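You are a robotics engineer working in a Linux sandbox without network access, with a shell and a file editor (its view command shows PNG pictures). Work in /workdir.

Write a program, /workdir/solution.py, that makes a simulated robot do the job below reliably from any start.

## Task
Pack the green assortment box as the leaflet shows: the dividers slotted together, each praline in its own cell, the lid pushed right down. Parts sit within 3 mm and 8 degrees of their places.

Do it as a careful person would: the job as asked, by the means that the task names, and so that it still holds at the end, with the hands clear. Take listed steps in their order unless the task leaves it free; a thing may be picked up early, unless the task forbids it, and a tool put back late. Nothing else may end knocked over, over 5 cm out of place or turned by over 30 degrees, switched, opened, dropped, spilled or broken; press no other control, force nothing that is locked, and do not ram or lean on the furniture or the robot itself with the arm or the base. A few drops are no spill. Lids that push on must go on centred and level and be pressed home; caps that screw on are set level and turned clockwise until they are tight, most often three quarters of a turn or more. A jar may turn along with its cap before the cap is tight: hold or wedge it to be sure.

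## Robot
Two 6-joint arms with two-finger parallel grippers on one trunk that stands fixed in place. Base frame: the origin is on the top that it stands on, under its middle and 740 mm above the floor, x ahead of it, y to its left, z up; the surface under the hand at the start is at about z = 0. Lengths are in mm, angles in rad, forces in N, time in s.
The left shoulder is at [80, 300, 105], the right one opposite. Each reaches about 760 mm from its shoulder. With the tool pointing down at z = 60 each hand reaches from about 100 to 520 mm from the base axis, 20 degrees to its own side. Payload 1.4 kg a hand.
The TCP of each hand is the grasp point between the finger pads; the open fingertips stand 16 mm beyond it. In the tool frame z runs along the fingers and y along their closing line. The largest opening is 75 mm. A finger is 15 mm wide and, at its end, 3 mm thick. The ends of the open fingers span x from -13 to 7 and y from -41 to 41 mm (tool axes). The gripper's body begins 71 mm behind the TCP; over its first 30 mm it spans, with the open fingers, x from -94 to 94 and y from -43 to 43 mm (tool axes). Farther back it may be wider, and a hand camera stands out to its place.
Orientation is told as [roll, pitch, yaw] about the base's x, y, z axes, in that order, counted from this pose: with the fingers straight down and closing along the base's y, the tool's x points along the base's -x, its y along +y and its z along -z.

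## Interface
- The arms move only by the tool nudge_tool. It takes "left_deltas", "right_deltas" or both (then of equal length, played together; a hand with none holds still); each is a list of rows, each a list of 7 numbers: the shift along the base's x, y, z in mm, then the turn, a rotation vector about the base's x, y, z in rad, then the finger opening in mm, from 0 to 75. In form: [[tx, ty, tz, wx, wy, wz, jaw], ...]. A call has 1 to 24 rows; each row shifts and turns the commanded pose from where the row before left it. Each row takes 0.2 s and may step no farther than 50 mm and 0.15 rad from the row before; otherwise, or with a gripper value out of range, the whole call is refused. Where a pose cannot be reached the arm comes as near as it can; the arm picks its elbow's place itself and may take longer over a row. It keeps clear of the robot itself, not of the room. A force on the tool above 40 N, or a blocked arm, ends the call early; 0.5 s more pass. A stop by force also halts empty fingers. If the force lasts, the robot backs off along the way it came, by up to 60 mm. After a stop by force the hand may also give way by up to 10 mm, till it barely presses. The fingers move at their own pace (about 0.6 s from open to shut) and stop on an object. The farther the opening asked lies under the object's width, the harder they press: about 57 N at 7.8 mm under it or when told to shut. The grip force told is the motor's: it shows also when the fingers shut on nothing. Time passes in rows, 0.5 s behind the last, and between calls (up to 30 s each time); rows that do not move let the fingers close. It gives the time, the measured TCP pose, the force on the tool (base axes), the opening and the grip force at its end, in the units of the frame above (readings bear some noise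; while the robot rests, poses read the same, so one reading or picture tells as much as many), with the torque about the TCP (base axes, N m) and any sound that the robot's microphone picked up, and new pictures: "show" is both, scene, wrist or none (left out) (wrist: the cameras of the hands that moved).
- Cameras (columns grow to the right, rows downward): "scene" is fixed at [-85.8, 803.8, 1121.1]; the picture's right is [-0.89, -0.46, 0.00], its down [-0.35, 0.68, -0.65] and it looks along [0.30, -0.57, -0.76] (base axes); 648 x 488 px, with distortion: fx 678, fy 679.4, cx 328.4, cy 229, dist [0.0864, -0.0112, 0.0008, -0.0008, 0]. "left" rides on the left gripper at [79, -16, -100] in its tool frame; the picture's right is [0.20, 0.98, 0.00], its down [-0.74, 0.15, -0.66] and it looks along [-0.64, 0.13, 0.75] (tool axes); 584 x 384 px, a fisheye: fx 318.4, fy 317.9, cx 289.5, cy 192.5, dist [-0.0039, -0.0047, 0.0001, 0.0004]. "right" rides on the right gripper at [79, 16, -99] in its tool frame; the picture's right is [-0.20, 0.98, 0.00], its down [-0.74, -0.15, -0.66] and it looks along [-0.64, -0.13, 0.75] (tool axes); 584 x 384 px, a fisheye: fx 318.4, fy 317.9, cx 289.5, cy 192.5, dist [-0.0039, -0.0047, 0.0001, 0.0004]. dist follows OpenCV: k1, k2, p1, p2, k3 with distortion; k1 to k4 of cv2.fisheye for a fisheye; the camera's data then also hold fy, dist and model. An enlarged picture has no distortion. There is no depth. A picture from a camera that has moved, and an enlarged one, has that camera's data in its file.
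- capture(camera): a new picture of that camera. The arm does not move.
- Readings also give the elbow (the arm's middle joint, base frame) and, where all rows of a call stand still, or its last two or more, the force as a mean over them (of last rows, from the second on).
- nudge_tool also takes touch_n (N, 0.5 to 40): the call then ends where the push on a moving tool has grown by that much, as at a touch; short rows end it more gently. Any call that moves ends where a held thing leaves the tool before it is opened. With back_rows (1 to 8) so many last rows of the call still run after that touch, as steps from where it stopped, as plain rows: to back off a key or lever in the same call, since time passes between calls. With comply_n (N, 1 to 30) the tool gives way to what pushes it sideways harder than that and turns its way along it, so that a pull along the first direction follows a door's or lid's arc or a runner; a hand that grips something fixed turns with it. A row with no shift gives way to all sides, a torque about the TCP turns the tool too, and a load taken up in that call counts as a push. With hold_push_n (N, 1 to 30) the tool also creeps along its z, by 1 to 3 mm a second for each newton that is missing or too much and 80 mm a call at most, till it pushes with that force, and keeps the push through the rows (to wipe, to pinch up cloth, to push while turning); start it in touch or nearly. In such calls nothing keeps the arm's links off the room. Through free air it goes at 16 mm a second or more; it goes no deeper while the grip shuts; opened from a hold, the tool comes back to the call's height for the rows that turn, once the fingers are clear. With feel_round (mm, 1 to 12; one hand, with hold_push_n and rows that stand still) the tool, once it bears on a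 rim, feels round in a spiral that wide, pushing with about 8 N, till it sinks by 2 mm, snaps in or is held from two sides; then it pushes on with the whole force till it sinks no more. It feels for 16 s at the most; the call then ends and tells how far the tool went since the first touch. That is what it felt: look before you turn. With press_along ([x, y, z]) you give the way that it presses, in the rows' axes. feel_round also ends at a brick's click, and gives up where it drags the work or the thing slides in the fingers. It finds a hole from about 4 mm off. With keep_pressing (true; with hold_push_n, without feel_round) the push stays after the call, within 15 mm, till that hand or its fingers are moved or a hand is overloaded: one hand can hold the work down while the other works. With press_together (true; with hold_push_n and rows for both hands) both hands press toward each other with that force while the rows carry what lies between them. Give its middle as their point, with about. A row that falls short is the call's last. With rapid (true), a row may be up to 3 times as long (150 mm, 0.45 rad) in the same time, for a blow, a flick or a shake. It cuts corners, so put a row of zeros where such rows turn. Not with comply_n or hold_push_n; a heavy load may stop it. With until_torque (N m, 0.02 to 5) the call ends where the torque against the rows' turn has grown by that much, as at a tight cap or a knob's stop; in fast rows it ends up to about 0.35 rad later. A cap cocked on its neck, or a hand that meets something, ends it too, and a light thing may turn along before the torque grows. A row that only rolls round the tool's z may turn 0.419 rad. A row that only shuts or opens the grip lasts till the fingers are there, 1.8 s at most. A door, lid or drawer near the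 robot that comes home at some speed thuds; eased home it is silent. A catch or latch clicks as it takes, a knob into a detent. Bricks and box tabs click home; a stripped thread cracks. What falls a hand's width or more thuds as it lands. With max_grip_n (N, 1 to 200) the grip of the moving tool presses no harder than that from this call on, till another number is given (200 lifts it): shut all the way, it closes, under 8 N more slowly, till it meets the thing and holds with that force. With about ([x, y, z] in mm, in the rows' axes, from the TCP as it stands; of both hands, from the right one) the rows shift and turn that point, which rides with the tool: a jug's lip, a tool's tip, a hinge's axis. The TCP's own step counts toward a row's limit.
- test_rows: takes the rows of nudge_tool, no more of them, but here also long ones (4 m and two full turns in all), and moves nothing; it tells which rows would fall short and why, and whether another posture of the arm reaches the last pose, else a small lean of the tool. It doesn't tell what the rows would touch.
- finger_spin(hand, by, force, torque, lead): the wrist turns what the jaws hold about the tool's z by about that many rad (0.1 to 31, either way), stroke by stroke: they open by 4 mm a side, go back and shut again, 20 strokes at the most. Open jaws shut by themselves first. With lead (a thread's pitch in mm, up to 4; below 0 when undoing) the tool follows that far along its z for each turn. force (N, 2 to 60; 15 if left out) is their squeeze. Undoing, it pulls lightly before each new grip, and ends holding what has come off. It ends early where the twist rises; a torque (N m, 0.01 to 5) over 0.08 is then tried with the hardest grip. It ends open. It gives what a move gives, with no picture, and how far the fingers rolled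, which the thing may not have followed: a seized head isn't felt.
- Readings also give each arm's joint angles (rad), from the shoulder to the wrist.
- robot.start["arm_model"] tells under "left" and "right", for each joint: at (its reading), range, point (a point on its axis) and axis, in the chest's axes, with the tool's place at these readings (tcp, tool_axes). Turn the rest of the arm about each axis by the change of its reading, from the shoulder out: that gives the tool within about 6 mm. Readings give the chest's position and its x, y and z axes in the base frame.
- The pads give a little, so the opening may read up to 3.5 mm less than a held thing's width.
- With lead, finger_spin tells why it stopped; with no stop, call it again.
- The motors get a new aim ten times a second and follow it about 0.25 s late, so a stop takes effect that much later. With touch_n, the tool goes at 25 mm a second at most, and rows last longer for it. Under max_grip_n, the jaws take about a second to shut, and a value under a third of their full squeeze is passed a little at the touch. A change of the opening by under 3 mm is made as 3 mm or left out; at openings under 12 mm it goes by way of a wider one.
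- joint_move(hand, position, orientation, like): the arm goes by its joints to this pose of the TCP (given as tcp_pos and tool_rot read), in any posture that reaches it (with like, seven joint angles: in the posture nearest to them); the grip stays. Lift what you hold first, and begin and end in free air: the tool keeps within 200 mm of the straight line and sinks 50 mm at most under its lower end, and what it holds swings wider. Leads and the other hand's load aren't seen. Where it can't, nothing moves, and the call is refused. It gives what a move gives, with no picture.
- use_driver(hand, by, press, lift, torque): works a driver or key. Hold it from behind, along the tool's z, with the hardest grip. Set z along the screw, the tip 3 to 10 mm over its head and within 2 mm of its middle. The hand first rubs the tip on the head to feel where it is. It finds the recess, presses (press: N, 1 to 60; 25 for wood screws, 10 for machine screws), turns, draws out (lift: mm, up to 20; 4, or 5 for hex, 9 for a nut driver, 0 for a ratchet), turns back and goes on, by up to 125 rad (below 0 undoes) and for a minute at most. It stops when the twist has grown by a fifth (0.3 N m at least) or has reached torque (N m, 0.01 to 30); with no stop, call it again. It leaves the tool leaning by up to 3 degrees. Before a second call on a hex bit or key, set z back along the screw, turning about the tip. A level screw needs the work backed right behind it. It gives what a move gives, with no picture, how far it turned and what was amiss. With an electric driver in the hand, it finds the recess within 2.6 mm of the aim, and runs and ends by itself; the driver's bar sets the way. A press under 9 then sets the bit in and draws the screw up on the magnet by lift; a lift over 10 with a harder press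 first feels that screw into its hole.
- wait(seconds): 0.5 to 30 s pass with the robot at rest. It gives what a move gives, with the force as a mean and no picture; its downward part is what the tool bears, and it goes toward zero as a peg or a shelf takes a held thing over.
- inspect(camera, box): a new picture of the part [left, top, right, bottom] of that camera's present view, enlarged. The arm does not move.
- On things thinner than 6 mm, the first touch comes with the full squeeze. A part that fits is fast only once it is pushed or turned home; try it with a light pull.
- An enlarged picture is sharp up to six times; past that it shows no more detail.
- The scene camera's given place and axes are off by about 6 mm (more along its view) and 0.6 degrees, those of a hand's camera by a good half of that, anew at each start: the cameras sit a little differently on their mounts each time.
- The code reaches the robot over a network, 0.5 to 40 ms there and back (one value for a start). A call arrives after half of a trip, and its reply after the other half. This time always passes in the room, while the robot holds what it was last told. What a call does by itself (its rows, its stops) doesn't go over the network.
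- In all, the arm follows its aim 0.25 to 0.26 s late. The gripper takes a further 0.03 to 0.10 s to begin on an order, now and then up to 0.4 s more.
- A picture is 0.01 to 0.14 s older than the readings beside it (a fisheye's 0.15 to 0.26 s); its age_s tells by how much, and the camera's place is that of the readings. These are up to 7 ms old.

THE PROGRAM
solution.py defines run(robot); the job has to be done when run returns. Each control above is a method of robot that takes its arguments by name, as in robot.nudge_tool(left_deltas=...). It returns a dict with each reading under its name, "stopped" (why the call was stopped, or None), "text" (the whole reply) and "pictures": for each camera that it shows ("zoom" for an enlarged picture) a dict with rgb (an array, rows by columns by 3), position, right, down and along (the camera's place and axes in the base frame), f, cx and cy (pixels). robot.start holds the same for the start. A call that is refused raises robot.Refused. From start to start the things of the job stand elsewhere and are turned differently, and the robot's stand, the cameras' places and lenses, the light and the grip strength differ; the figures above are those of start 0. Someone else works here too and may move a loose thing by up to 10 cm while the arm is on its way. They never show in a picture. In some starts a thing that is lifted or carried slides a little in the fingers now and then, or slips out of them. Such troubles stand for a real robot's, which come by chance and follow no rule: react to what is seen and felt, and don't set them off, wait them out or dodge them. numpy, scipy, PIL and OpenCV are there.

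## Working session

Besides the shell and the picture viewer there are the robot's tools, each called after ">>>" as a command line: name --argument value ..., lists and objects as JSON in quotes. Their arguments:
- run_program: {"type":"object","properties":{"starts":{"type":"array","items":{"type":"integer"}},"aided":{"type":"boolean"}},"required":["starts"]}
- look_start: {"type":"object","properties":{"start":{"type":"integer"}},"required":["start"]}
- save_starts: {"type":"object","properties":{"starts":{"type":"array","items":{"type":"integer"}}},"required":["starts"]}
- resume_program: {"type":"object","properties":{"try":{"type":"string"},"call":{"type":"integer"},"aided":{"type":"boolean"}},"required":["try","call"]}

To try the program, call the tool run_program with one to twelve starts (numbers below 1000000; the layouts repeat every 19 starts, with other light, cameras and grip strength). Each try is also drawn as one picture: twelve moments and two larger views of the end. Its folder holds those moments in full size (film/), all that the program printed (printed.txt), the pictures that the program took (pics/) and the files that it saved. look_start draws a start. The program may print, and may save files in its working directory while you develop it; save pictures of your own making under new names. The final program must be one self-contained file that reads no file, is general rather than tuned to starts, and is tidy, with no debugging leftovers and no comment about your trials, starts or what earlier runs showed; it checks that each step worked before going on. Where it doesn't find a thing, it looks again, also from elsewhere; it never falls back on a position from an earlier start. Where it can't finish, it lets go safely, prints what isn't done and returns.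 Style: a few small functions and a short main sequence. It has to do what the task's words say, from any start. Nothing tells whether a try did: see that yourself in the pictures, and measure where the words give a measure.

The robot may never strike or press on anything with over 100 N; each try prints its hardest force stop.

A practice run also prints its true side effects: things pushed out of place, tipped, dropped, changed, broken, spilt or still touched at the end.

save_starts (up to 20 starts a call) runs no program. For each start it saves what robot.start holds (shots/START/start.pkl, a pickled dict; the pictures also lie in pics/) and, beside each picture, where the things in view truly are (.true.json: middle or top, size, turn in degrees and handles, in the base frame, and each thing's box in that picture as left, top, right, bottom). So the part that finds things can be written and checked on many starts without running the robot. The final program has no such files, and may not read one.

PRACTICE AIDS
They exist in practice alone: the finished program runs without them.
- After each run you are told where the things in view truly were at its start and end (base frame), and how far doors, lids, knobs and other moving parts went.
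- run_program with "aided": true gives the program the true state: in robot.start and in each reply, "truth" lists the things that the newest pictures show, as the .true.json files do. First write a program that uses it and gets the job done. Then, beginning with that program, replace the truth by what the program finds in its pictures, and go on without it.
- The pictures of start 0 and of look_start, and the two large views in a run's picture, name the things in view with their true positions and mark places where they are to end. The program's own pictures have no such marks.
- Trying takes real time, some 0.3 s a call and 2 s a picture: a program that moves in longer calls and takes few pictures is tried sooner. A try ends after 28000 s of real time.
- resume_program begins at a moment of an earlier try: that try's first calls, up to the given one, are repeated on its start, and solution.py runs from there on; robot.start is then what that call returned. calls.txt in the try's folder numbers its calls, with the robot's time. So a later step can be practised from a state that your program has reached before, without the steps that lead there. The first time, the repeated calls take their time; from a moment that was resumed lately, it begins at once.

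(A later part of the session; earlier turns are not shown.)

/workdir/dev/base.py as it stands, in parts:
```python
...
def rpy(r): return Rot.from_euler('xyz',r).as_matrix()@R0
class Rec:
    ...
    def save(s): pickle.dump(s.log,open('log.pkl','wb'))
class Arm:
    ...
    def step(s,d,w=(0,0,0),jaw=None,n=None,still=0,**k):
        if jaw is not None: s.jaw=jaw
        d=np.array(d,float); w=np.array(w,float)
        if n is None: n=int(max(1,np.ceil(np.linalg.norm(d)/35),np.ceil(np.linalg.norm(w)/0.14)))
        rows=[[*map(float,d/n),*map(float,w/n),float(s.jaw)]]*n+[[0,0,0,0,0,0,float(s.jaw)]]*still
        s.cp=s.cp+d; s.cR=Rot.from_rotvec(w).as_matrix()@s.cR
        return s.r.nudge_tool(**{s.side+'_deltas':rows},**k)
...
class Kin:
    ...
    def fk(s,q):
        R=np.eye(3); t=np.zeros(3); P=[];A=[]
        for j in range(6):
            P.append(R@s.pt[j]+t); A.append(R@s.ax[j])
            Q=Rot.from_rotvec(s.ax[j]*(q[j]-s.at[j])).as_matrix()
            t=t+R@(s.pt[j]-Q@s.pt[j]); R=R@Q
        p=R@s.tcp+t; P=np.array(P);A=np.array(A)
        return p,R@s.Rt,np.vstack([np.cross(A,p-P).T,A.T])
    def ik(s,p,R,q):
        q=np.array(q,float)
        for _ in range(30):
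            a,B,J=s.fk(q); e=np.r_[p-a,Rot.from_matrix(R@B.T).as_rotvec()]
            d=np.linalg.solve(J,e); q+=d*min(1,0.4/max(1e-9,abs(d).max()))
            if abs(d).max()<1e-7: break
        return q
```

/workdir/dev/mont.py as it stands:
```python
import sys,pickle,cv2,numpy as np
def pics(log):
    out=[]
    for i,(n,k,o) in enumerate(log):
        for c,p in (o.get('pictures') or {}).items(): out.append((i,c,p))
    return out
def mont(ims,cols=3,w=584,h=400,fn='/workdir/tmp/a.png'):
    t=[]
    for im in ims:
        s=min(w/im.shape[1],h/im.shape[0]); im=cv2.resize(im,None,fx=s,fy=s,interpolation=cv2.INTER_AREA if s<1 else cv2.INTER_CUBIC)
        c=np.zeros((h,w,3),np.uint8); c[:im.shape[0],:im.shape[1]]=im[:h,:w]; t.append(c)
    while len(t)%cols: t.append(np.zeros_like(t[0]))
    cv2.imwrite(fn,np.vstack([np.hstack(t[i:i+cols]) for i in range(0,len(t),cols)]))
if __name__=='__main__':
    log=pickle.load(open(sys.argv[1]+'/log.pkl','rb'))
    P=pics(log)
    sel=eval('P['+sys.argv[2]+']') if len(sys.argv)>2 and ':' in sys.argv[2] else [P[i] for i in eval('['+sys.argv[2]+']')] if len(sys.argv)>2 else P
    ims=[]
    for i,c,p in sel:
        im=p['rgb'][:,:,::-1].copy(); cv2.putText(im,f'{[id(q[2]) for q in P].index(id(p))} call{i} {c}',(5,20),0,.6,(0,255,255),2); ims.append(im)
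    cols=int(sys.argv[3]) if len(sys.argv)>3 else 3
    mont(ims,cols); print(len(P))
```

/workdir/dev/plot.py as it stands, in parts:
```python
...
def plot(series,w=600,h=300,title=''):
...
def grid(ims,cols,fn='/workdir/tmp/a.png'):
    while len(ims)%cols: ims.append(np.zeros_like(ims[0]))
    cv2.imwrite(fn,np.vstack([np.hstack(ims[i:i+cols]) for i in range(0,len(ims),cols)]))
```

View /workdir/tmp/a.png

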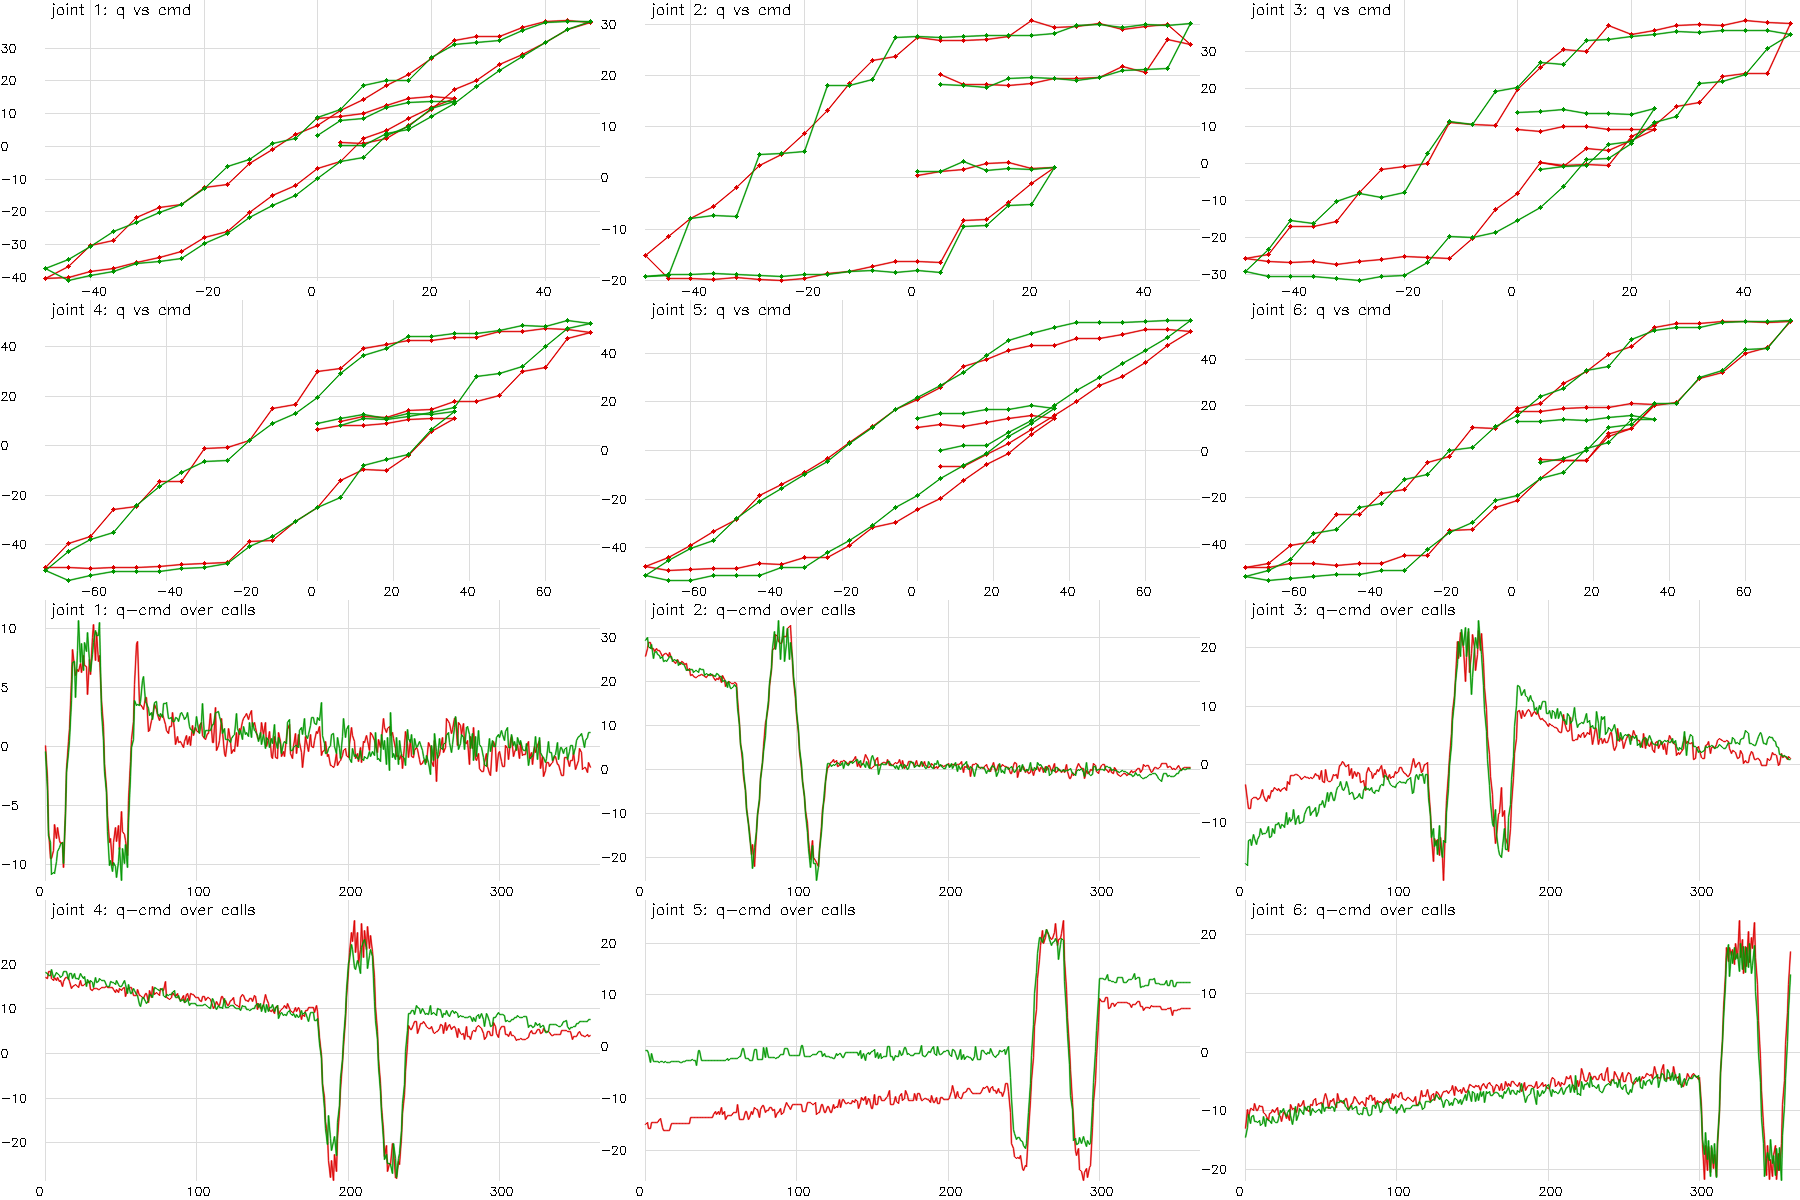

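```bash
cd /workdir; cat > dev/an3.py <<'EOF'
import sys; sys.path.insert(0,'/workdir/dev')
from base import *; from plot import *
o=np.array(pickle.load(open(sys.argv[1]+'/out.pkl','rb')))
st=pickle.load(open('shots/0/start.pkl','rb'))
K=Kin(st,'left')
tau=np.array([K.fk(x[1])[2].T@np.r_[x[3][:3]/1000,x[3][3:]] for x in o[:,0]])
e=(o[:,0,1]-o[:,0,0])
A=np.c_[e,np.ones(len(e))]
print(np.linalg.lstsq(A,tau,rcond=None)[0].T)
print(np.linalg.lstsq(A,o[:,0,3],rcond=None)[0].T)
print(K.fk(o[0,0,1])[2])
ims=[plot([o[:,0,3,i]],title='F%d'%i) for i in range(6)]
grid(ims,3)
EOF
python3 dev/an3.py runs/006_start0
cat dev/base.py > solution.py; cat >> solution.py <<'EOF'
def run(robot):
    r=Rec(robot); A=[Arm(r,'left'),Arm(r,'right')]; K=[Kin(robot.start,a.side) for a in A]
    A[0].step([-60,-140,0]); A[0].step([-60,-60,-50]); A[1].step([-60,60,-40])
    q0=[k.ik(a.cp,a.cR,k.at) for a,k in zip(A,K)]
    D=np.array([9,26,18,24,21,18])*1e-3
    def path(qs):
        kw={}
        for i,(a,k) in enumerate(zip(A,K)):
            rows=[]
            for q in qs[i]:
                p,R,_=k.fk(q)
                rows.append([*map(float,p-a.cp),*map(float,Rot.from_matrix(R@a.cR.T).as_rotvec()),75.]); a.cp,a.cR=p,R
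            kw[a.side+'_deltas']=rows
        r.nudge_tool(**kw)
        return [K[i].ik(a.p,a.R,q0[i]) for i,a in enumerate(A)]
    rng=np.random.default_rng(0)
    out={}
    S=np.array([1,1,1,1,1,1.])
    S2=np.array([1,1,-1,-1,1,1.])
    modes={'d12':(np.linspace(1.5,0.9,12),S),'d12b':(np.linspace(1.5,0.9,12),S2),'d12hi':(np.linspace(2.2,1.0,12),S2),'d6':(np.linspace(1.7,1.0,6),S2),'d20':(np.linspace(1.8,0.9,20),S2)}
    for name,(amp,s) in modes.items():
        res=[]
        for t in range(14):
            dq=rng.normal(size=6)*0.012
            t0=r.last['time']
            try: q=path([[q0[i]+dq]+[q0[i]+dq+D*s*a*(-1)**n for n,a in enumerate(amp)]+[q0[i]+dq] for i in (0,1)])
            except robot.Refused as e: print(name,e); return
            for i in (0,1): res.append(np.r_[(q[i]-q0[i]-dq)*1e3,A[i].p-A[i].cp])
        res=np.array(res); print(name,r.last['time']-t0,r.last['stopped'])
        for i in (0,1): print('  mean',res[i::2].mean(0),'\n  std ',res[i::2].std(0))
EOF
```

```text
[[ 30.46  -5.37   6.33  -0.37  -1.97  -0.51   0.01]
 [  1.41   3.86  36.85   3.55   1.89  -0.01  -0.01]
 [ -0.98 -36.16  74.12   6.96   5.42  -1.63  -0.05]
 [ -2.33 -36.5   37.85   7.79   3.    -1.87  -0.04]
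 [-17.83   1.48   2.6    0.14   6.59  -2.19  -0.  ]
 [  3.72   3.86  -4.9   -0.21  -0.67   5.34  -0.  ]]
[[ -56.15  118.23 -138.62   -7.9    -7.48   -4.31    0.11]
 [ -84.31  -88.43  104.45    8.95   15.65  -14.93   -0.15]
 [  -6.44  -36.08 -107.42    5.88   -6.25   -2.11   -0.  ]
 [  -1.03    0.01   -0.21    2.88    3.72   -0.2     0.  ]
 [   0.32    0.09    0.08    3.79   -3.58   -0.41   -0.  ]
 [  -0.06    0.01   -0.22    0.1     0.08    4.71   -0.01]]
[[-206.7   -35.32 -236.04 -188.69  101.04   -0.17]
 [-216.     27.4   183.14  146.4   131.26  -43.99]
 [  -0.   -277.36 -205.3    39.65  -30.91    0.31]
 [   0.      0.61    0.61    0.61    0.79    0.03]
 [   0.      0.79    0.79    0.79   -0.61    0.01]
 [  -1.      0.      0.      0.     -0.02    1.  ]]
```

>>> run_program --starts '[0]' --aided true

```text
start 0: the program ran to its end; ended at 4 s after 4 calls; force stops 0; side effects: none; picture: runs/007_start0/film.png
truly, at the start (base frame, mm): assortment box middle [309.0, -24.0, 11.0], turned -22.0 degrees; long divider middle [286.0, 320.0, 14.0], turned -85.0 degrees; short divider middle [206.0, 313.0, 14.0], turned -85.0 degrees; short divider middle [246.0, 316.0, 14.0], turned -85.0 degrees; dark praline middle [339.0, -233.0, 16.0], turned -62.0 degrees; white praline middle [273.0, -173.0, 16.0], turned -130.0 degrees; raspberry praline middle [338.0, -293.0, 16.0], turned -45.0 degrees; pistachio praline middle [272.0, -293.0, 16.0], turned -96.0 degrees; orange praline middle [339.0, -173.0, 16.0], turned -79.0 degrees; violet praline middle [273.0, -233.0, 16.0], turned -113.0 degrees; assortment box lid middle [366.0, 378.0, 33.0], turned 8.0 degrees; praline tray middle [306.0, -233.0, 4.0], turned -90.0 degrees; divider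 rack middle [281.0, 319.0, 5.0], turned -85.0 degrees; leaflet middle [569.0, -24.0, 133.0], turned -100.0 degrees
truly, at the end (base frame, mm): assortment box middle [309.0, -24.0, 11.0], turned -22.0 degrees; long divider middle [286.0, 320.0, 14.0], turned -85.0 degrees; short divider middle [206.0, 313.0, 14.0], turned -85.0 degrees; short divider middle [246.0, 316.0, 14.0], turned -85.0 degrees; dark praline middle [339.0, -233.0, 16.0], turned -62.0 degrees; white praline middle [273.0, -173.0, 16.0], turned -130.0 degrees; raspberry praline middle [338.0, -293.0, 16.0], turned -45.0 degrees; pistachio praline middle [272.0, -293.0, 16.0], turned -96.0 degrees; orange praline middle [339.0, -173.0, 16.0], turned -79.0 degrees; violet praline middle [273.0, -233.0, 16.0], turned -113.0 degrees; assortment box lid middle [366.0, 378.0, 33.0], turned 8.0 degrees; praline tray middle [306.0, -233.0, 4.0], turned -90.0 degrees; divider rack middle [281.0, 319.0, 5.0], turned -85.0 degrees; leaflet middle [569.0, -24.0, 133.0], turned -100.0 degrees
d12 row 3 steps farther than a row can; nothing moved
```

```bash
cd /workdir; python3 - <<'EOF'
s=open('solution.py').read()
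s=s.replace("S=np.array([1,1,1,1,1,1.])","S=np.array([1,1,-1,1,-1,1.])").replace("S2=np.array([1,1,-1,-1,1,1.])","S2=np.array([1,1,-1,1,1,1.])")
s=s.replace("'d12hi':(np.linspace(2.2,1.0,12),S2)","'d12hi':(np.linspace(1.9,1.2,12),S)").replace("'d6':(np.linspace(1.7,1.0,6),S2)","'d6':(np.linspace(1.7,1.0,6),S)").replace("(np.linspace(1.8,0.9,20),S2)","(np.linspace(1.8,0.9,20),S)")
s=s.replace("r.nudge_tool(**kw)","r.nudge_tool(**kw,rapid=True)")
open('solution.py','w').write(s)
EOF
```

```text
(no output)
```

>>> run_program --starts '[0]' --aided true

```text
start 0: the program ran to its end; ended at 243 s after 73 calls; force stops 0; side effects: none; picture: runs/008_start0/film.png
truly, at the start (base frame, mm): assortment box middle [309.0, -24.0, 11.0], turned -22.0 degrees; long divider middle [286.0, 320.0, 14.0], turned -85.0 degrees; short divider middle [206.0, 313.0, 14.0], turned -85.0 degrees; short divider middle [246.0, 316.0, 14.0], turned -85.0 degrees; dark praline middle [339.0, -233.0, 16.0], turned -62.0 degrees; white praline middle [273.0, -173.0, 16.0], turned -130.0 degrees; raspberry praline middle [338.0, -293.0, 16.0], turned -45.0 degrees; pistachio praline middle [272.0, -293.0, 16.0], turned -96.0 degrees; orange praline middle [339.0, -173.0, 16.0], turned -79.0 degrees; violet praline middle [273.0, -233.0, 16.0], turned -113.0 degrees; assortment box lid middle [366.0, 378.0, 33.0], turned 8.0 degrees; praline tray middle [306.0, -233.0, 4.0], turned -90.0 degrees; divider rack middle [281.0, 319.0, 5.0], turned -85.0 degrees; leaflet middle [569.0, -24.0, 133.0], turned -100.0 degrees
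truly, at the end (base frame, mm): assortment box middle [309.0, -24.0, 11.0], turned -22.0 degrees; long divider middle [286.0, 320.0, 14.0], turned -85.0 degrees; short divider middle [206.0, 313.0, 14.0], turned -85.0 degrees; short divider middle [246.0, 316.0, 14.0], turned -85.0 degrees; dark praline middle [339.0, -233.0, 16.0], turned -62.0 degrees; white praline middle [273.0, -173.0, 16.0], turned -130.0 degrees; raspberry praline middle [338.0, -293.0, 16.0], turned -45.0 degrees; pistachio praline middle [272.0, -293.0, 16.0], turned -96.0 degrees; orange praline middle [339.0, -173.0, 16.0], turned -79.0 degrees; violet praline middle [273.0, -233.0, 16.0], turned -113.0 degrees; assortment box lid middle [366.0, 378.0, 33.0], turned 8.0 degrees; praline tray middle [306.0, -233.0, 4.0], turned -90.0 degrees; divider rack middle [281.0, 319.0, 5.0], turned -85.0 degrees; leaflet middle [569.0, -24.0, 133.0], turned -100.0 degrees
d12 3.299999999999997 None
  mean [ 1.29  8.06  0.84  2.88 -3.4   2.28 -1.61 -0.03 -2.26] 
  std  [1.92 6.08 3.35 7.58 5.58 5.25 2.01 1.53 1.46]
  mean [ 0.08  8.08  0.48  2.06 -0.09  1.03 -0.82 -0.09 -2.17] 
  std  [1.68 6.31 5.71 7.09 4.31 4.14 2.47 0.92 1.53]
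d12b 3.4000000000000057 None
  mean [ 0.76  5.83  4.05  0.38  0.44  3.15 -1.31  0.68 -2.56] 
  std  [2.16 6.58 4.51 6.99 5.45 4.93 1.76 1.99 1.72]
  mean [-0.41  7.01  2.33  2.51  0.68 -0.6  -1.34 -0.53 -2.29] 
  std  [1.95 5.07 6.33 6.4  4.09 4.32 2.43 1.09 1.43]
d12hi 3.299999999999983 None
  mean [ 2.15  8.01  0.03  3.65 -3.62  4.   -1.77 -0.39 -2.06] 
  std  [1.75 4.08 3.76 5.41 4.52 3.5  0.95 1.08 0.88]
  mean [-1.22  9.54 -3.85  6.13 -1.78  0.58 -0.58 -0.14 -1.48] 
  std  [1.33 2.48 3.19 3.47 3.32 2.86 1.06 0.51 0.64]
d6 2.0999999999999943 None
  mean [ 2.72 10.07 -0.83  3.27 -3.75  6.09 -1.69 -0.78 -2.46] 
  std  [1.32 6.37 4.27 5.66 5.05 3.31 1.74 1.36 1.65]
  mean [ 0.46  8.18  1.11  3.08 -0.66  3.31 -1.26  0.14 -2.28] 
  std  [2.45 4.23 3.83 6.32 4.42 4.06 1.95 1.14 1.39]
d20 4.900000000000006 None
  mean [ 1.21  7.98  0.18  1.42 -4.65  1.44 -1.3  -0.5  -2.12] 
  std  [1.67 4.53 2.63 5.32 4.45 3.24 1.42 0.74 1.12]
  mean [ 0.07  5.11  1.22  4.21 -1.52  1.01 -1.49  0.03 -1.42] 
  std  [1.19 3.58 5.26 4.15 2.98 2.99 1.24 0.44 0.79]
```

```bash
cd /workdir; python3 - <<'EOF'
s=open('solution.py').read()
i=s.index("    out={}")
s=s[:i]+'''    out={}
    B=np.array([0,5,3,0,0,0])*1e-3
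    q=path([[q0[0]],[q0[1]]])
    for hold in (1,2):
        res=[]
        for t in range(130):
            a=rng.uniform(0.8,2.4,6)*rng.choice([-1,1],6)*(rng.random(6)<0.6)
            aa=[np.where(abs(q[i]-q0[i])>0.03,abs(a)*np.sign(q0[i]-q[i]),a) for i in (0,1)]
            q2=path([[q[i]-B]+[q[i]-B+aa[i]*D]*hold+[q[i]-B] for i in (0,1)])
            res.append([[aa[i],q2[i]-q[i]] for i in (0,1)]); q=q2
        out[hold]=np.array(res)
    pickle.dump(out,open('out.pkl','wb'))
    S=np.array([1,1,-1,1,-1,1.])
    for name,amp in {'a':np.linspace(2.6,1.2,12),'b':np.linspace(2.4,1.1,20),'c':np.linspace(2.2,1.5,12),'d':np.repeat(np.linspace(1.6,.9,10)*(-1)**np.arange(10),2)*(-1)**np.arange(20)}.items():
        res=[]
        for t in range(12):
            dq=rng.normal(size=6)*0.012
            q=path([[q0[i]+dq]+[q0[i]+dq+D*S*a*(-1)**n for n,a in enumerate(amp)]+[q0[i]+dq] for i in (0,1)])
            for i in (0,1): res.append(np.r_[(q[i]-q0[i]-dq)*1e3,A[i].p-A[i].cp])
        res=np.array(res); print(name)
        for i in (0,1): print('  mean',res[i::2].mean(0),'\\n  std ',res[i::2].std(0))
'''
open('solution.py','w').write(s)
EOF
cat > dev/an4.py <<'EOF'
import sys; sys.path.insert(0,'/workdir/dev')
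from base import *; from plot import *
o=pickle.load(open(sys.argv[1]+'/out.pkl','rb'))
ims=[]
for h in o:
  for j in range(6):
    ser=[]
    for a in (0,1):
        x=o[h][:,a,0,j]; y=o[h][:,a,1,j]*1e3; k=np.argsort(x); ser.append((x[k],y[k]))
    ims.append(plot(ser,title=f'hold {h} joint {j+1}'))
grid(ims,3)
EOF
```

```text
(no output)
```

>>> run_program --starts '[1]' --aided true

```text
start 1: the program ran to its end; ended at 525 s after 312 calls; force stops 0; side effects: none; picture: runs/009_start1/film.png
truly, at the start (base frame, mm): assortment box middle [268.0, 1.0, 11.0], turned 126.0 degrees; long divider middle [311.0, 286.0, 14.0], turned -106.0 degrees; short divider middle [234.0, 308.0, 14.0], turned -106.0 degrees; short divider middle [273.0, 297.0, 14.0], turned -106.0 degrees; dark praline middle [327.0, -233.0, 16.0], turned -72.0 degrees; white praline middle [272.0, -163.0, 16.0], turned -140.0 degrees; raspberry praline middle [316.0, -292.0, 16.0], turned -55.0 degrees; pistachio praline middle [251.0, -281.0, 16.0], turned -106.0 degrees; orange praline middle [337.0, -174.0, 16.0], turned -89.0 degrees; violet praline middle [262.0, -222.0, 16.0], turned -123.0 degrees; assortment box lid middle [425.0, 353.0, 32.0], turned 76.0 degrees; divider rack middle [306.0, 287.0, 5.0], turned -106.0 degrees; praline tray middle [294.0, -227.0, 4.0], turned -100.0 degrees; leaflet middle [546.0, -66.0, 133.0], turned -82.0 degrees; wall rack middle [141.0, 270.0, -182.0], turned -90.0 degrees; roof rack middle [141.0, -270.0, -182.0], turned -90.0 degrees
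truly, at the end (base frame, mm): assortment box middle [268.0, 1.0, 11.0], turned 126.0 degrees; long divider middle [311.0, 286.0, 14.0], turned -106.0 degrees; short divider middle [234.0, 308.0, 14.0], turned -106.0 degrees; short divider middle [273.0, 297.0, 14.0], turned -106.0 degrees; dark praline middle [327.0, -233.0, 16.0], turned -72.0 degrees; white praline middle [272.0, -163.0, 16.0], turned -140.0 degrees; raspberry praline middle [316.0, -292.0, 16.0], turned -55.0 degrees; pistachio praline middle [251.0, -281.0, 16.0], turned -106.0 degrees; orange praline middle [337.0, -174.0, 16.0], turned -89.0 degrees; violet praline middle [262.0, -222.0, 16.0], turned -123.0 degrees; assortment box lid middle [425.0, 353.0, 32.0], turned 76.0 degrees; praline tray middle [294.0, -227.0, 4.0], turned -100.0 degrees; divider rack middle [306.0, 287.0, 5.0], turned -106.0 degrees; leaflet middle [546.0, -66.0, 133.0], turned -82.0 degrees; roof rack middle [141.0, -270.0, -182.0], turned -90.0 degrees; wall rack middle [141.0, 270.0, -182.0], turned -90.0 degrees
a
  mean [ 1.12 10.49 -3.88  3.34  1.06 -0.86 -0.19 -0.02 -2.03] 
  std  [2.3  2.81 4.13 3.15 2.19 2.9  0.93 0.77 0.89]
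  mean [-3.17  3.4   4.61 -0.35 -0.56 -1.21 -1.08 -1.09 -1.86] 
  std  [2.39 3.3  4.38 2.56 1.9  3.04 0.84 0.67 0.72]
b
  mean [ 2.73  9.21 -1.43  3.17  1.86  1.41 -0.94  0.02 -2.24] 
  std  [1.21 3.26 4.11 2.28 1.27 2.98 0.69 0.64 0.94]
  mean [-3.21  3.76  4.71 -0.18  0.22 -1.16 -1.12 -1.25 -1.99] 
  std  [2.19 1.5  4.92 3.15 1.42 1.87 0.75 0.64 1.  ]
c
  mean [ 2.37  9.33  2.42 -0.62  2.39  2.29 -0.99  0.28 -3.21] 
  std  [2.48 2.55 3.81 2.98 2.65 2.95 0.71 0.75 0.7 ]
  mean [-3.69  2.05  3.26  2.15  0.42 -2.15 -1.18 -1.48 -1.12] 
  std  [1.62 3.   4.97 3.9  2.01 1.67 0.96 0.71 1.07]
d
  mean [ 1.8  10.32  1.   -1.24  2.87  0.59 -0.42  0.21 -3.23] 
  std  [2.01 4.3  3.95 4.19 1.29 2.76 0.55 0.68 1.15]
  mean [-5.62  0.88  3.21  2.05 -1.75 -6.2  -1.08 -1.82 -0.78] 
  std  [2.3  3.35 3.59 2.58 0.88 2.86 0.73 0.8  0.93]
```

```bash
cd /workdir; python3 dev/an4.py runs/009_start1
```

```text
(no output)
```

View /workdir/tmp/a.png

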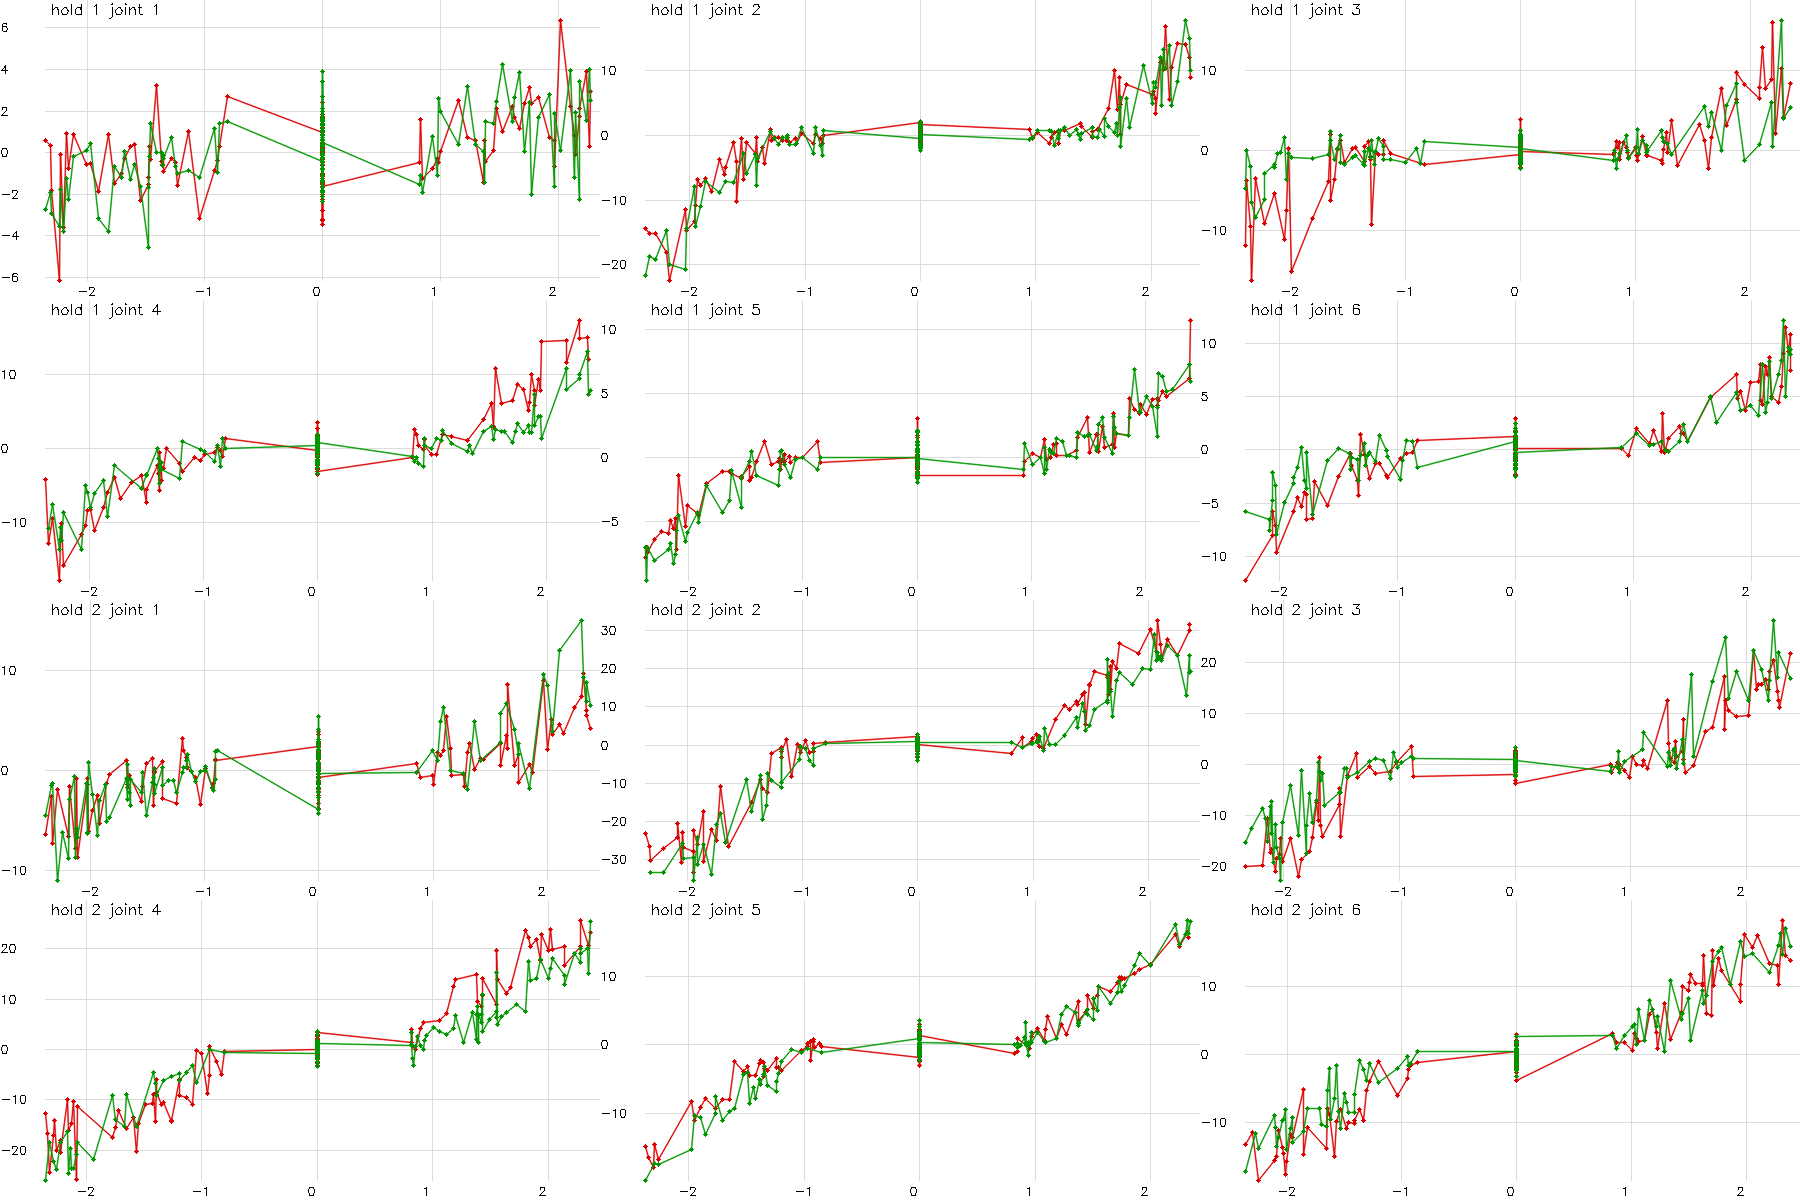

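```bash
cd /workdir; cat >> dev/base.py <<'EOF'
class Cam:
    def __init__(s,p):
        s.rgb=p['rgb']; s.t=np.array(p['position'],float)
        s.R=Rot.from_matrix(np.array([p['right'],p['down'],p['along']]).T).as_matrix()
        s.f=np.array([p['f'],p.get('fy',p['f'])]); s.c=np.array([p['cx'],p['cy']]); s.model=p.get('model'); s.k=p.get('dist')
    def pc(s,X):
        if s.model=='fisheye':
            r=np.hypot(X[...,0],X[...,1])+1e-9; th=np.arctan2(r,X[...,2]); k=s.k; t2=th*th
            xy=X[...,:2]*(th*(1+t2*(k[0]+t2*(k[1]+t2*(k[2]+t2*k[3]))))/r)[...,None]
        else:
            xy=X[...,:2]/np.maximum(X[...,2:],1)
            if s.model=='radial':
                k=s.k; x,y=xy[...,0],xy[...,1]; r2=x*x+y*y; g=1+r2*(k[0]+r2*(k[1]+r2*k[4]))
                xy=np.stack([x*g+2*k[2]*x*y+k[3]*(r2+2*x*x),y*g+k[2]*(r2+2*y*y)+2*k[3]*x*y],-1)
        return xy*s.f+s.c
    def px(s,X): return s.pc((np.asarray(X,float)-s.t)@s.R)
    def ray(s,uv):
        uv=np.asarray(uv,float); n=(uv-s.c)/s.f; xy=n.copy()
        for _ in range(8):
            if s.model=='fisheye':
                th=np.hypot(xy[...,0],xy[...,1])[...,None]+1e-9; d=np.concatenate([xy/th*np.sin(th),np.cos(th)],-1)
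            else: d=np.concatenate([xy,np.ones_like(xy[...,:1])],-1)
            xy=xy+n-(s.pc(d*100)-s.c)/s.f
        return d/np.linalg.norm(d,axis=-1,keepdims=True)@s.R.T
    def hit(s,uv,z):
        d=s.ray(uv); return s.t+d*((z-s.t[2])/d[...,2:])
def zoom(r,side,cam,X,m=15):
    uv=cam.px(X); a=uv.min(0)-m; b=uv.max(0)+m; h,w=cam.rgb.shape[:2]
    box=[int(max(0,a[0])),int(max(0,a[1])),int(min(w,b[0])),int(min(h,b[1]))]
    if box[2]-box[0]<20 or box[3]-box[1]<20: return None
    return r.inspect(camera=side,box=box)['pictures']['zoom']
def corners(t):
    a=np.radians(t['yaw']); R=Rot.from_euler('z',a).as_matrix()
    return np.array([t['centre']+R@(np.array(t['size'])/2*[i,j,k]) for i in(-1,1) for j in(-1,1) for k in(-1,1)])
def goto(A,p,R,n=2,**k):
    A.step(np.array(p)-A.cp,Rot.from_matrix(R@A.cR.T).as_rotvec(),still=1,**k)
    if 'out of reach' in A.r.last['text'] or A.r.last['stopped']: print('PROBLEM',A.r.last['stopped'],[l for l in A.r.last['text'].split('\n') if 'reach' in l])
EOF
cat dev/base.py > solution.py; cat >> solution.py <<'EOF'
def run(robot):
    r=Rec(robot); L=Arm(r,'left'); Rr=Arm(r,'right')
    T={t['name']:t for t in robot.start['truth']}
    def view(A,t,yaw,back,z,m=22):
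        c=np.array(t['centre']); R=rpy([0,0,yaw])
        goto(A,[c[0]-back*np.cos(yaw),c[1]-back*np.sin(yaw),z],R)
        cam=Cam(r.capture(camera=A.side)['pictures'][A.side])
        zoom(r,A.side,cam,corners(t),m)
    r.inspect(camera='left',box=[160,100,260,190]); r.inspect(camera='left',box=[330,130,430,220])
    r.inspect(camera='right',box=[330,100,430,190]); r.inspect(camera='right',box=[160,130,260,220])
    b=T['assortment box']
    goto(L,[300,200,120],rpy([0,0,-.5]))
    for yaw,back,z in[(-2.4,0,90),(-1.7,10,60),(-1.7,60,60),(-1.0,0,110),(-0.15,10,60),(-0.15,10,100),(-0.15,70,70),(0.6,10,70)]: view(L,b,yaw,back,z)
    goto(L,[260,200,130],rpy([0,0,0]))
    for yaw,back,z in[(0.3,20,100),(-1.2,20,100),(-1.2,0,65),(1.3,20,100)]: view(L,T['long divider'],yaw,back,z)
    for yaw,back,z in[(1.3,20,130),(0.3,20,130),(-1.2,20,130),(-1.2,0,90)]: view(L,T['assortment box lid'],yaw,back,z)
    goto(L,[300,300,150],rpy([0,0,0]))
    for n in ('dark','white','raspberry','pistachio','orange','violet'):
        view(Rr,T[n+' praline'],0.3,-35,65,m=14)
    goto(Rr,[260,-100,120],rpy([0,0,.5]))
    for yaw,back,z in[(0,0,90),(0.7,10,60),(1.4,10,60),(1.4,10,100),(2.2,10,70),(2.9,10,70)]: view(Rr,b,yaw,back,z)
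    r.save()
EOF
```

```text
(no output)
```

>>> run_program --starts '[14]' --aided true

```text
start 14: the program ran to its end; ended at 59 s after 92 calls; force stops 0; side effects: none; picture: runs/010_start14/film.png
truly, at the start (base frame, mm): assortment box middle [227.0, 57.0, 11.0], turned 171.0 degrees; long divider middle [296.0, 286.0, 14.0], turned -70.0 degrees; short divider middle [221.0, 259.0, 14.0], turned -70.0 degrees; short divider middle [259.0, 272.0, 14.0], turned -70.0 degrees; dark praline middle [338.0, -241.0, 16.0], turned -63.0 degrees; white praline middle [273.0, -181.0, 16.0], turned -131.0 degrees; raspberry praline middle [338.0, -301.0, 16.0], turned -46.0 degrees; pistachio praline middle [272.0, -301.0, 16.0], turned -97.0 degrees; orange praline middle [339.0, -181.0, 16.0], turned -80.0 degrees; violet praline middle [273.0, -241.0, 16.0], turned -114.0 degrees; assortment box lid middle [354.0, 306.0, 35.0], turned -70.0 degrees; divider rack middle [292.0, 284.0, 5.0], turned -70.0 degrees; praline tray middle [305.0, -241.0, 4.0], turned -91.0 degrees; leaflet middle [544.0, -122.0, 133.0], turned -82.0 degrees
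truly, at the end (base frame, mm): assortment box middle [227.0, 57.0, 11.0], turned 171.0 degrees; long divider middle [296.0, 286.0, 14.0], turned -70.0 degrees; short divider middle [221.0, 259.0, 14.0], turned -70.0 degrees; short divider middle [259.0, 272.0, 14.0], turned -70.0 degrees; dark praline middle [338.0, -241.0, 16.0], turned -63.0 degrees; white praline middle [273.0, -181.0, 16.0], turned -131.0 degrees; raspberry praline middle [338.0, -301.0, 16.0], turned -46.0 degrees; pistachio praline middle [272.0, -301.0, 16.0], turned -97.0 degrees; orange praline middle [339.0, -181.0, 16.0], turned -80.0 degrees; violet praline middle [273.0, -241.0, 16.0], turned -114.0 degrees; assortment box lid middle [354.0, 306.0, 35.0], turned -70.0 degrees; divider rack middle [292.0, 284.0, 5.0], turned -70.0 degrees; praline tray middle [305.0, -241.0, 4.0], turned -91.0 degrees; leaflet middle [544.0, -122.0, 133.0], turned -82.0 degrees
```

```bash
cd /workdir; python3 dev/mont.py runs/010_start14 "3,4,10,12,16,20,24,26,28,30,34,38"
```

```text
63
```

View /workdir/tmp/a.png

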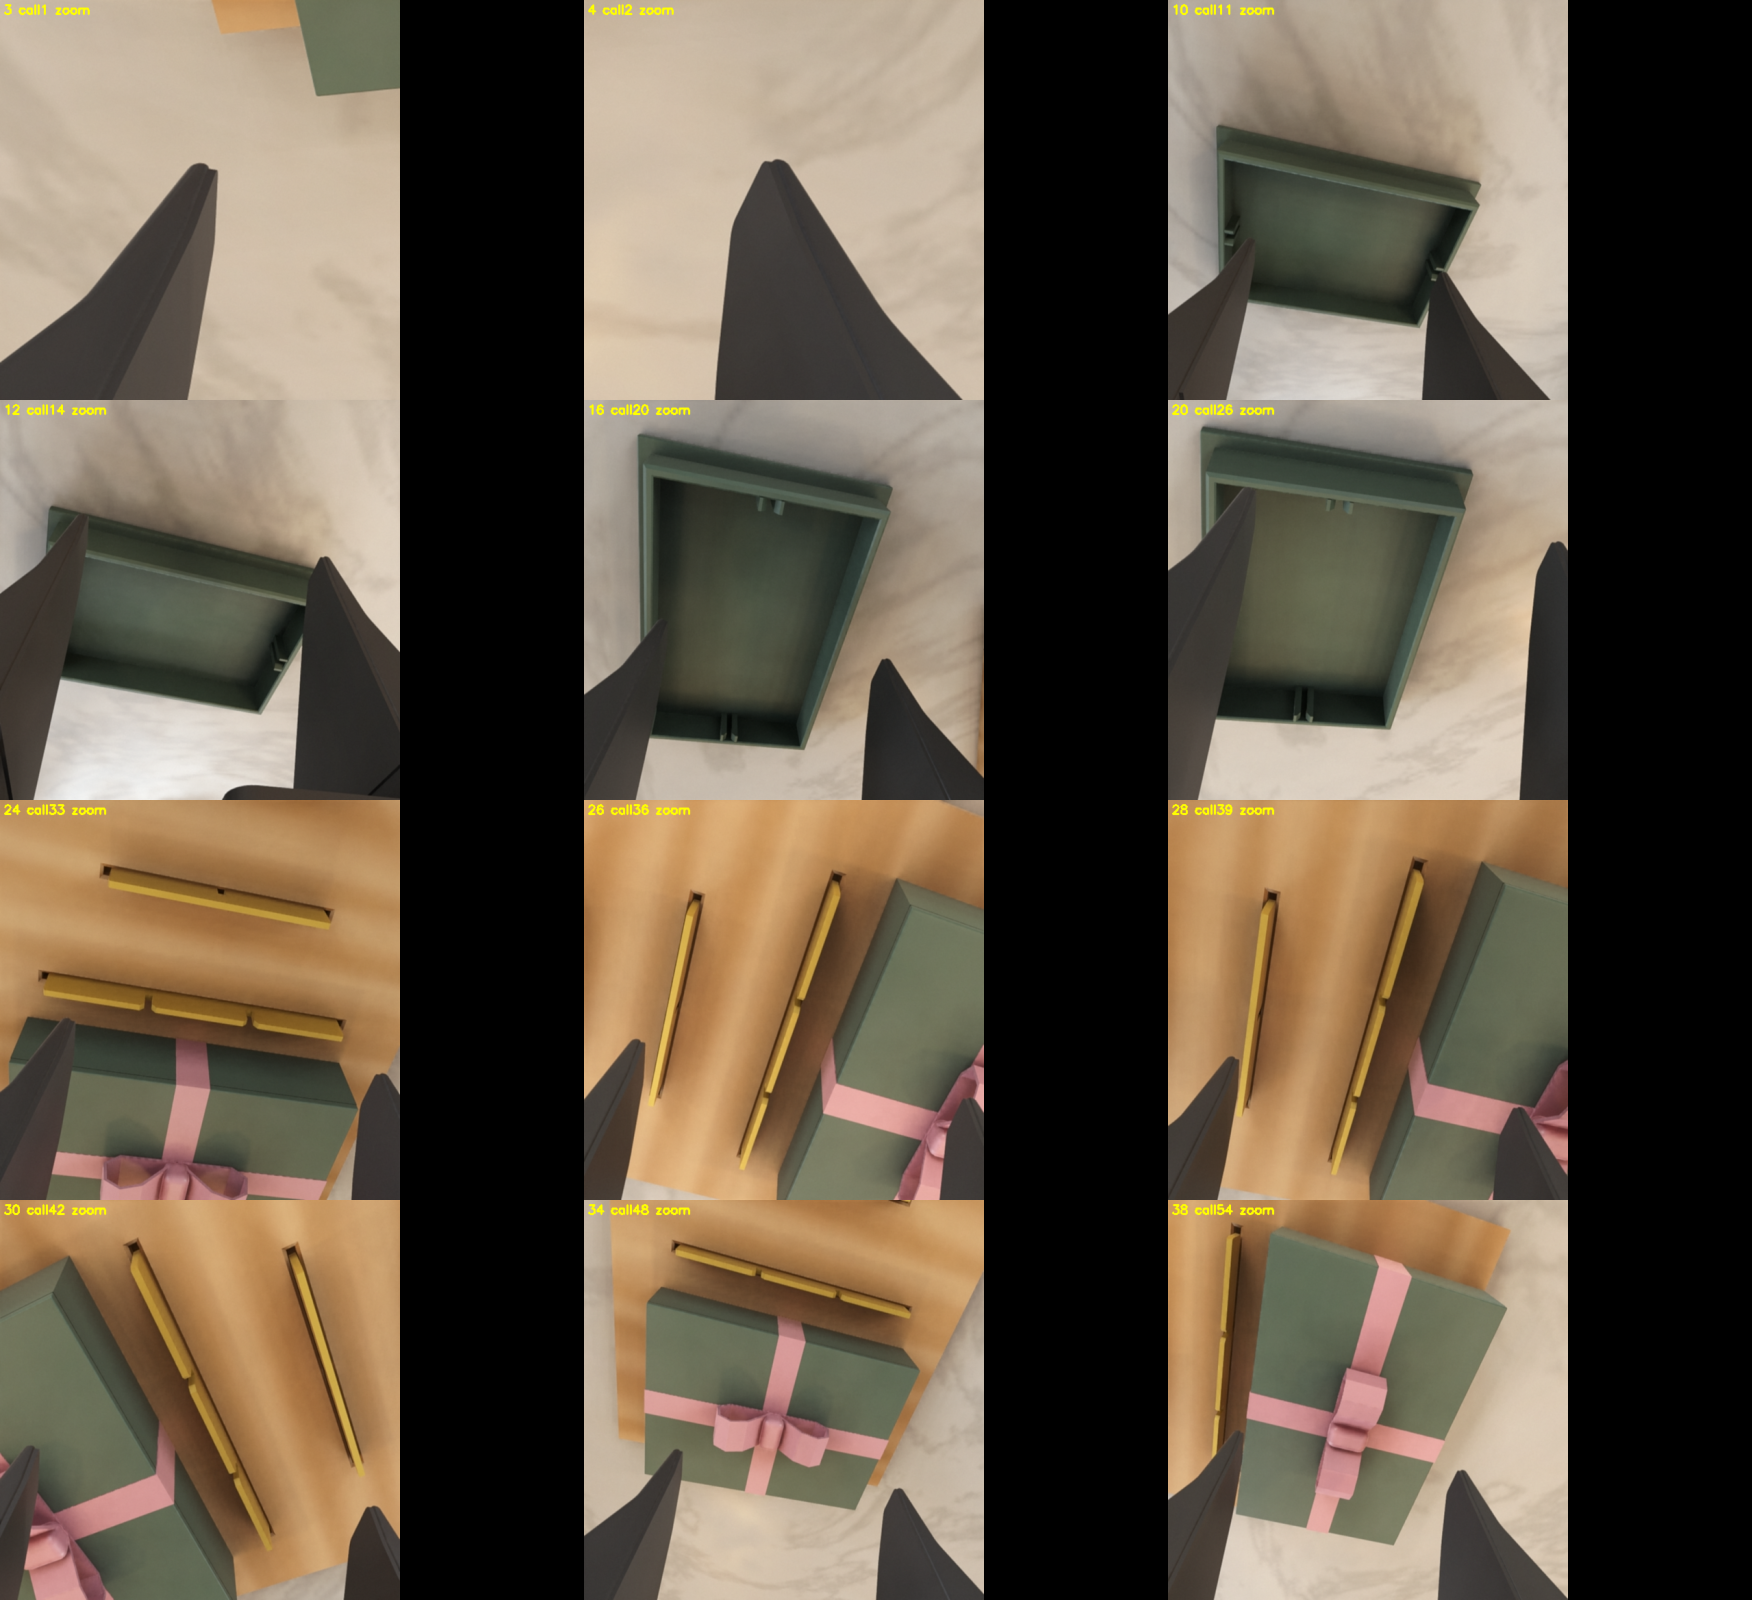

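```bash
cd /workdir; python3 -c "
import sys; sys.path.insert(0,'dev')
from mont import *
log=pickle.load(open('runs/010_start14/log.pkl','rb')); P=pics(log)
for i in (3,15,16,20,40): print(log[P[i][0]][1],{k:(v if k!='rgb' else v.shape) for k,v in P[i][2].items()})
print(log[P[16][0]][2]['text'])
o={s:pickle.load(open(f'runs/004_start{s}/out.pkl','rb')) for s in (16,6,10,14)}
g=lambda s,k:o[s][k]['rgb'][:,:,::-1]
br=lambda a:(255*(a/255.)**.6).astype(np.uint8)
ims=[br(g(10,'assortment box0')[30:150,270:430]),br(g(10,'assortment box0')[300:450,60:300]),br(g(16,'assortment box0')[170:360,400:600])]+[P[i][2]['rgb'][:,:,::-1] for i in (40,42,44,46,48,50)]
mont(ims,3,600,450)
"
```

```text
{'camera': 'left', 'box': [160, 100, 260, 190]} {'position': array([320.5, 278.3, 219.4]), 'right': array([-0.2088,  0.9778, -0.0205]), 'down': array([0.7341, 0.1705, 0.6573]), 'along': array([ 0.6461,  0.1221, -0.7534]), 'f': 1658.8, 'cx': 738.0, 'cy': 562.7, 'age_s': 0.192, 'rgb': (584, 584, 3)}
{'camera': 'left'} {'position': array([134.7,  56.4, 161.2]), 'right': array([-0.0233,  0.9996,  0.0179]), 'down': array([0.7737, 0.0066, 0.6335]), 'along': array([ 0.6331,  0.0286, -0.7735]), 'f': 318.4, 'cx': 289.5, 'cy': 192.5, 'fy': 317.9, 'dist': array([-0.0039, -0.0047,  0.0001,  0.0004]), 'model': 'fisheye', 'age_s': 0.194, 'rgb': (384, 584, 3)}
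{'camera': 'left', 'box': [176, 0, 421, 269]} {'position': array([134.7,  56.3, 161.1]), 'right': array([-0.0239,  0.9995,  0.0177]), 'down': array([0.7736, 0.0072, 0.6336]), 'along': array([ 0.6332,  0.0289, -0.7734]), 'f': 579.1, 'cx': 269.2, 'cy': 432.7, 'age_s': 0.181, 'rgb': (584, 584, 3)}
{'camera': 'left', 'box': [175, 89, 377, 302]} {'position': array([ 77.8,  66.2, 172.9]), 'right': array([-0.0369,  0.999 ,  0.0229]), 'down': array([0.7713, 0.0139, 0.6362]), 'along': array([ 0.6353,  0.0411, -0.7711]), 'f': 799.0, 'cx': 331.2, 'cy': 282.9, 'age_s': 0.187, 'rgb': (584, 584, 3)}
{'camera': 'right', 'box': [212, 24, 312, 130]} {'position': array([ 291.6, -234.6,  162.2]), 'right': array([-0.0727,  0.9972,  0.0131]), 'down': array([0.7808, 0.0487, 0.6228]), 'along': array([ 0.6206,  0.0555, -0.7823]), 'f': 1455.6, 'cx': 435.9, 'cy': 874.5, 'age_s': 0.236, 'rgb': (584, 584, 3)}
1.82 times; it has an f, cx and cy of its own
```

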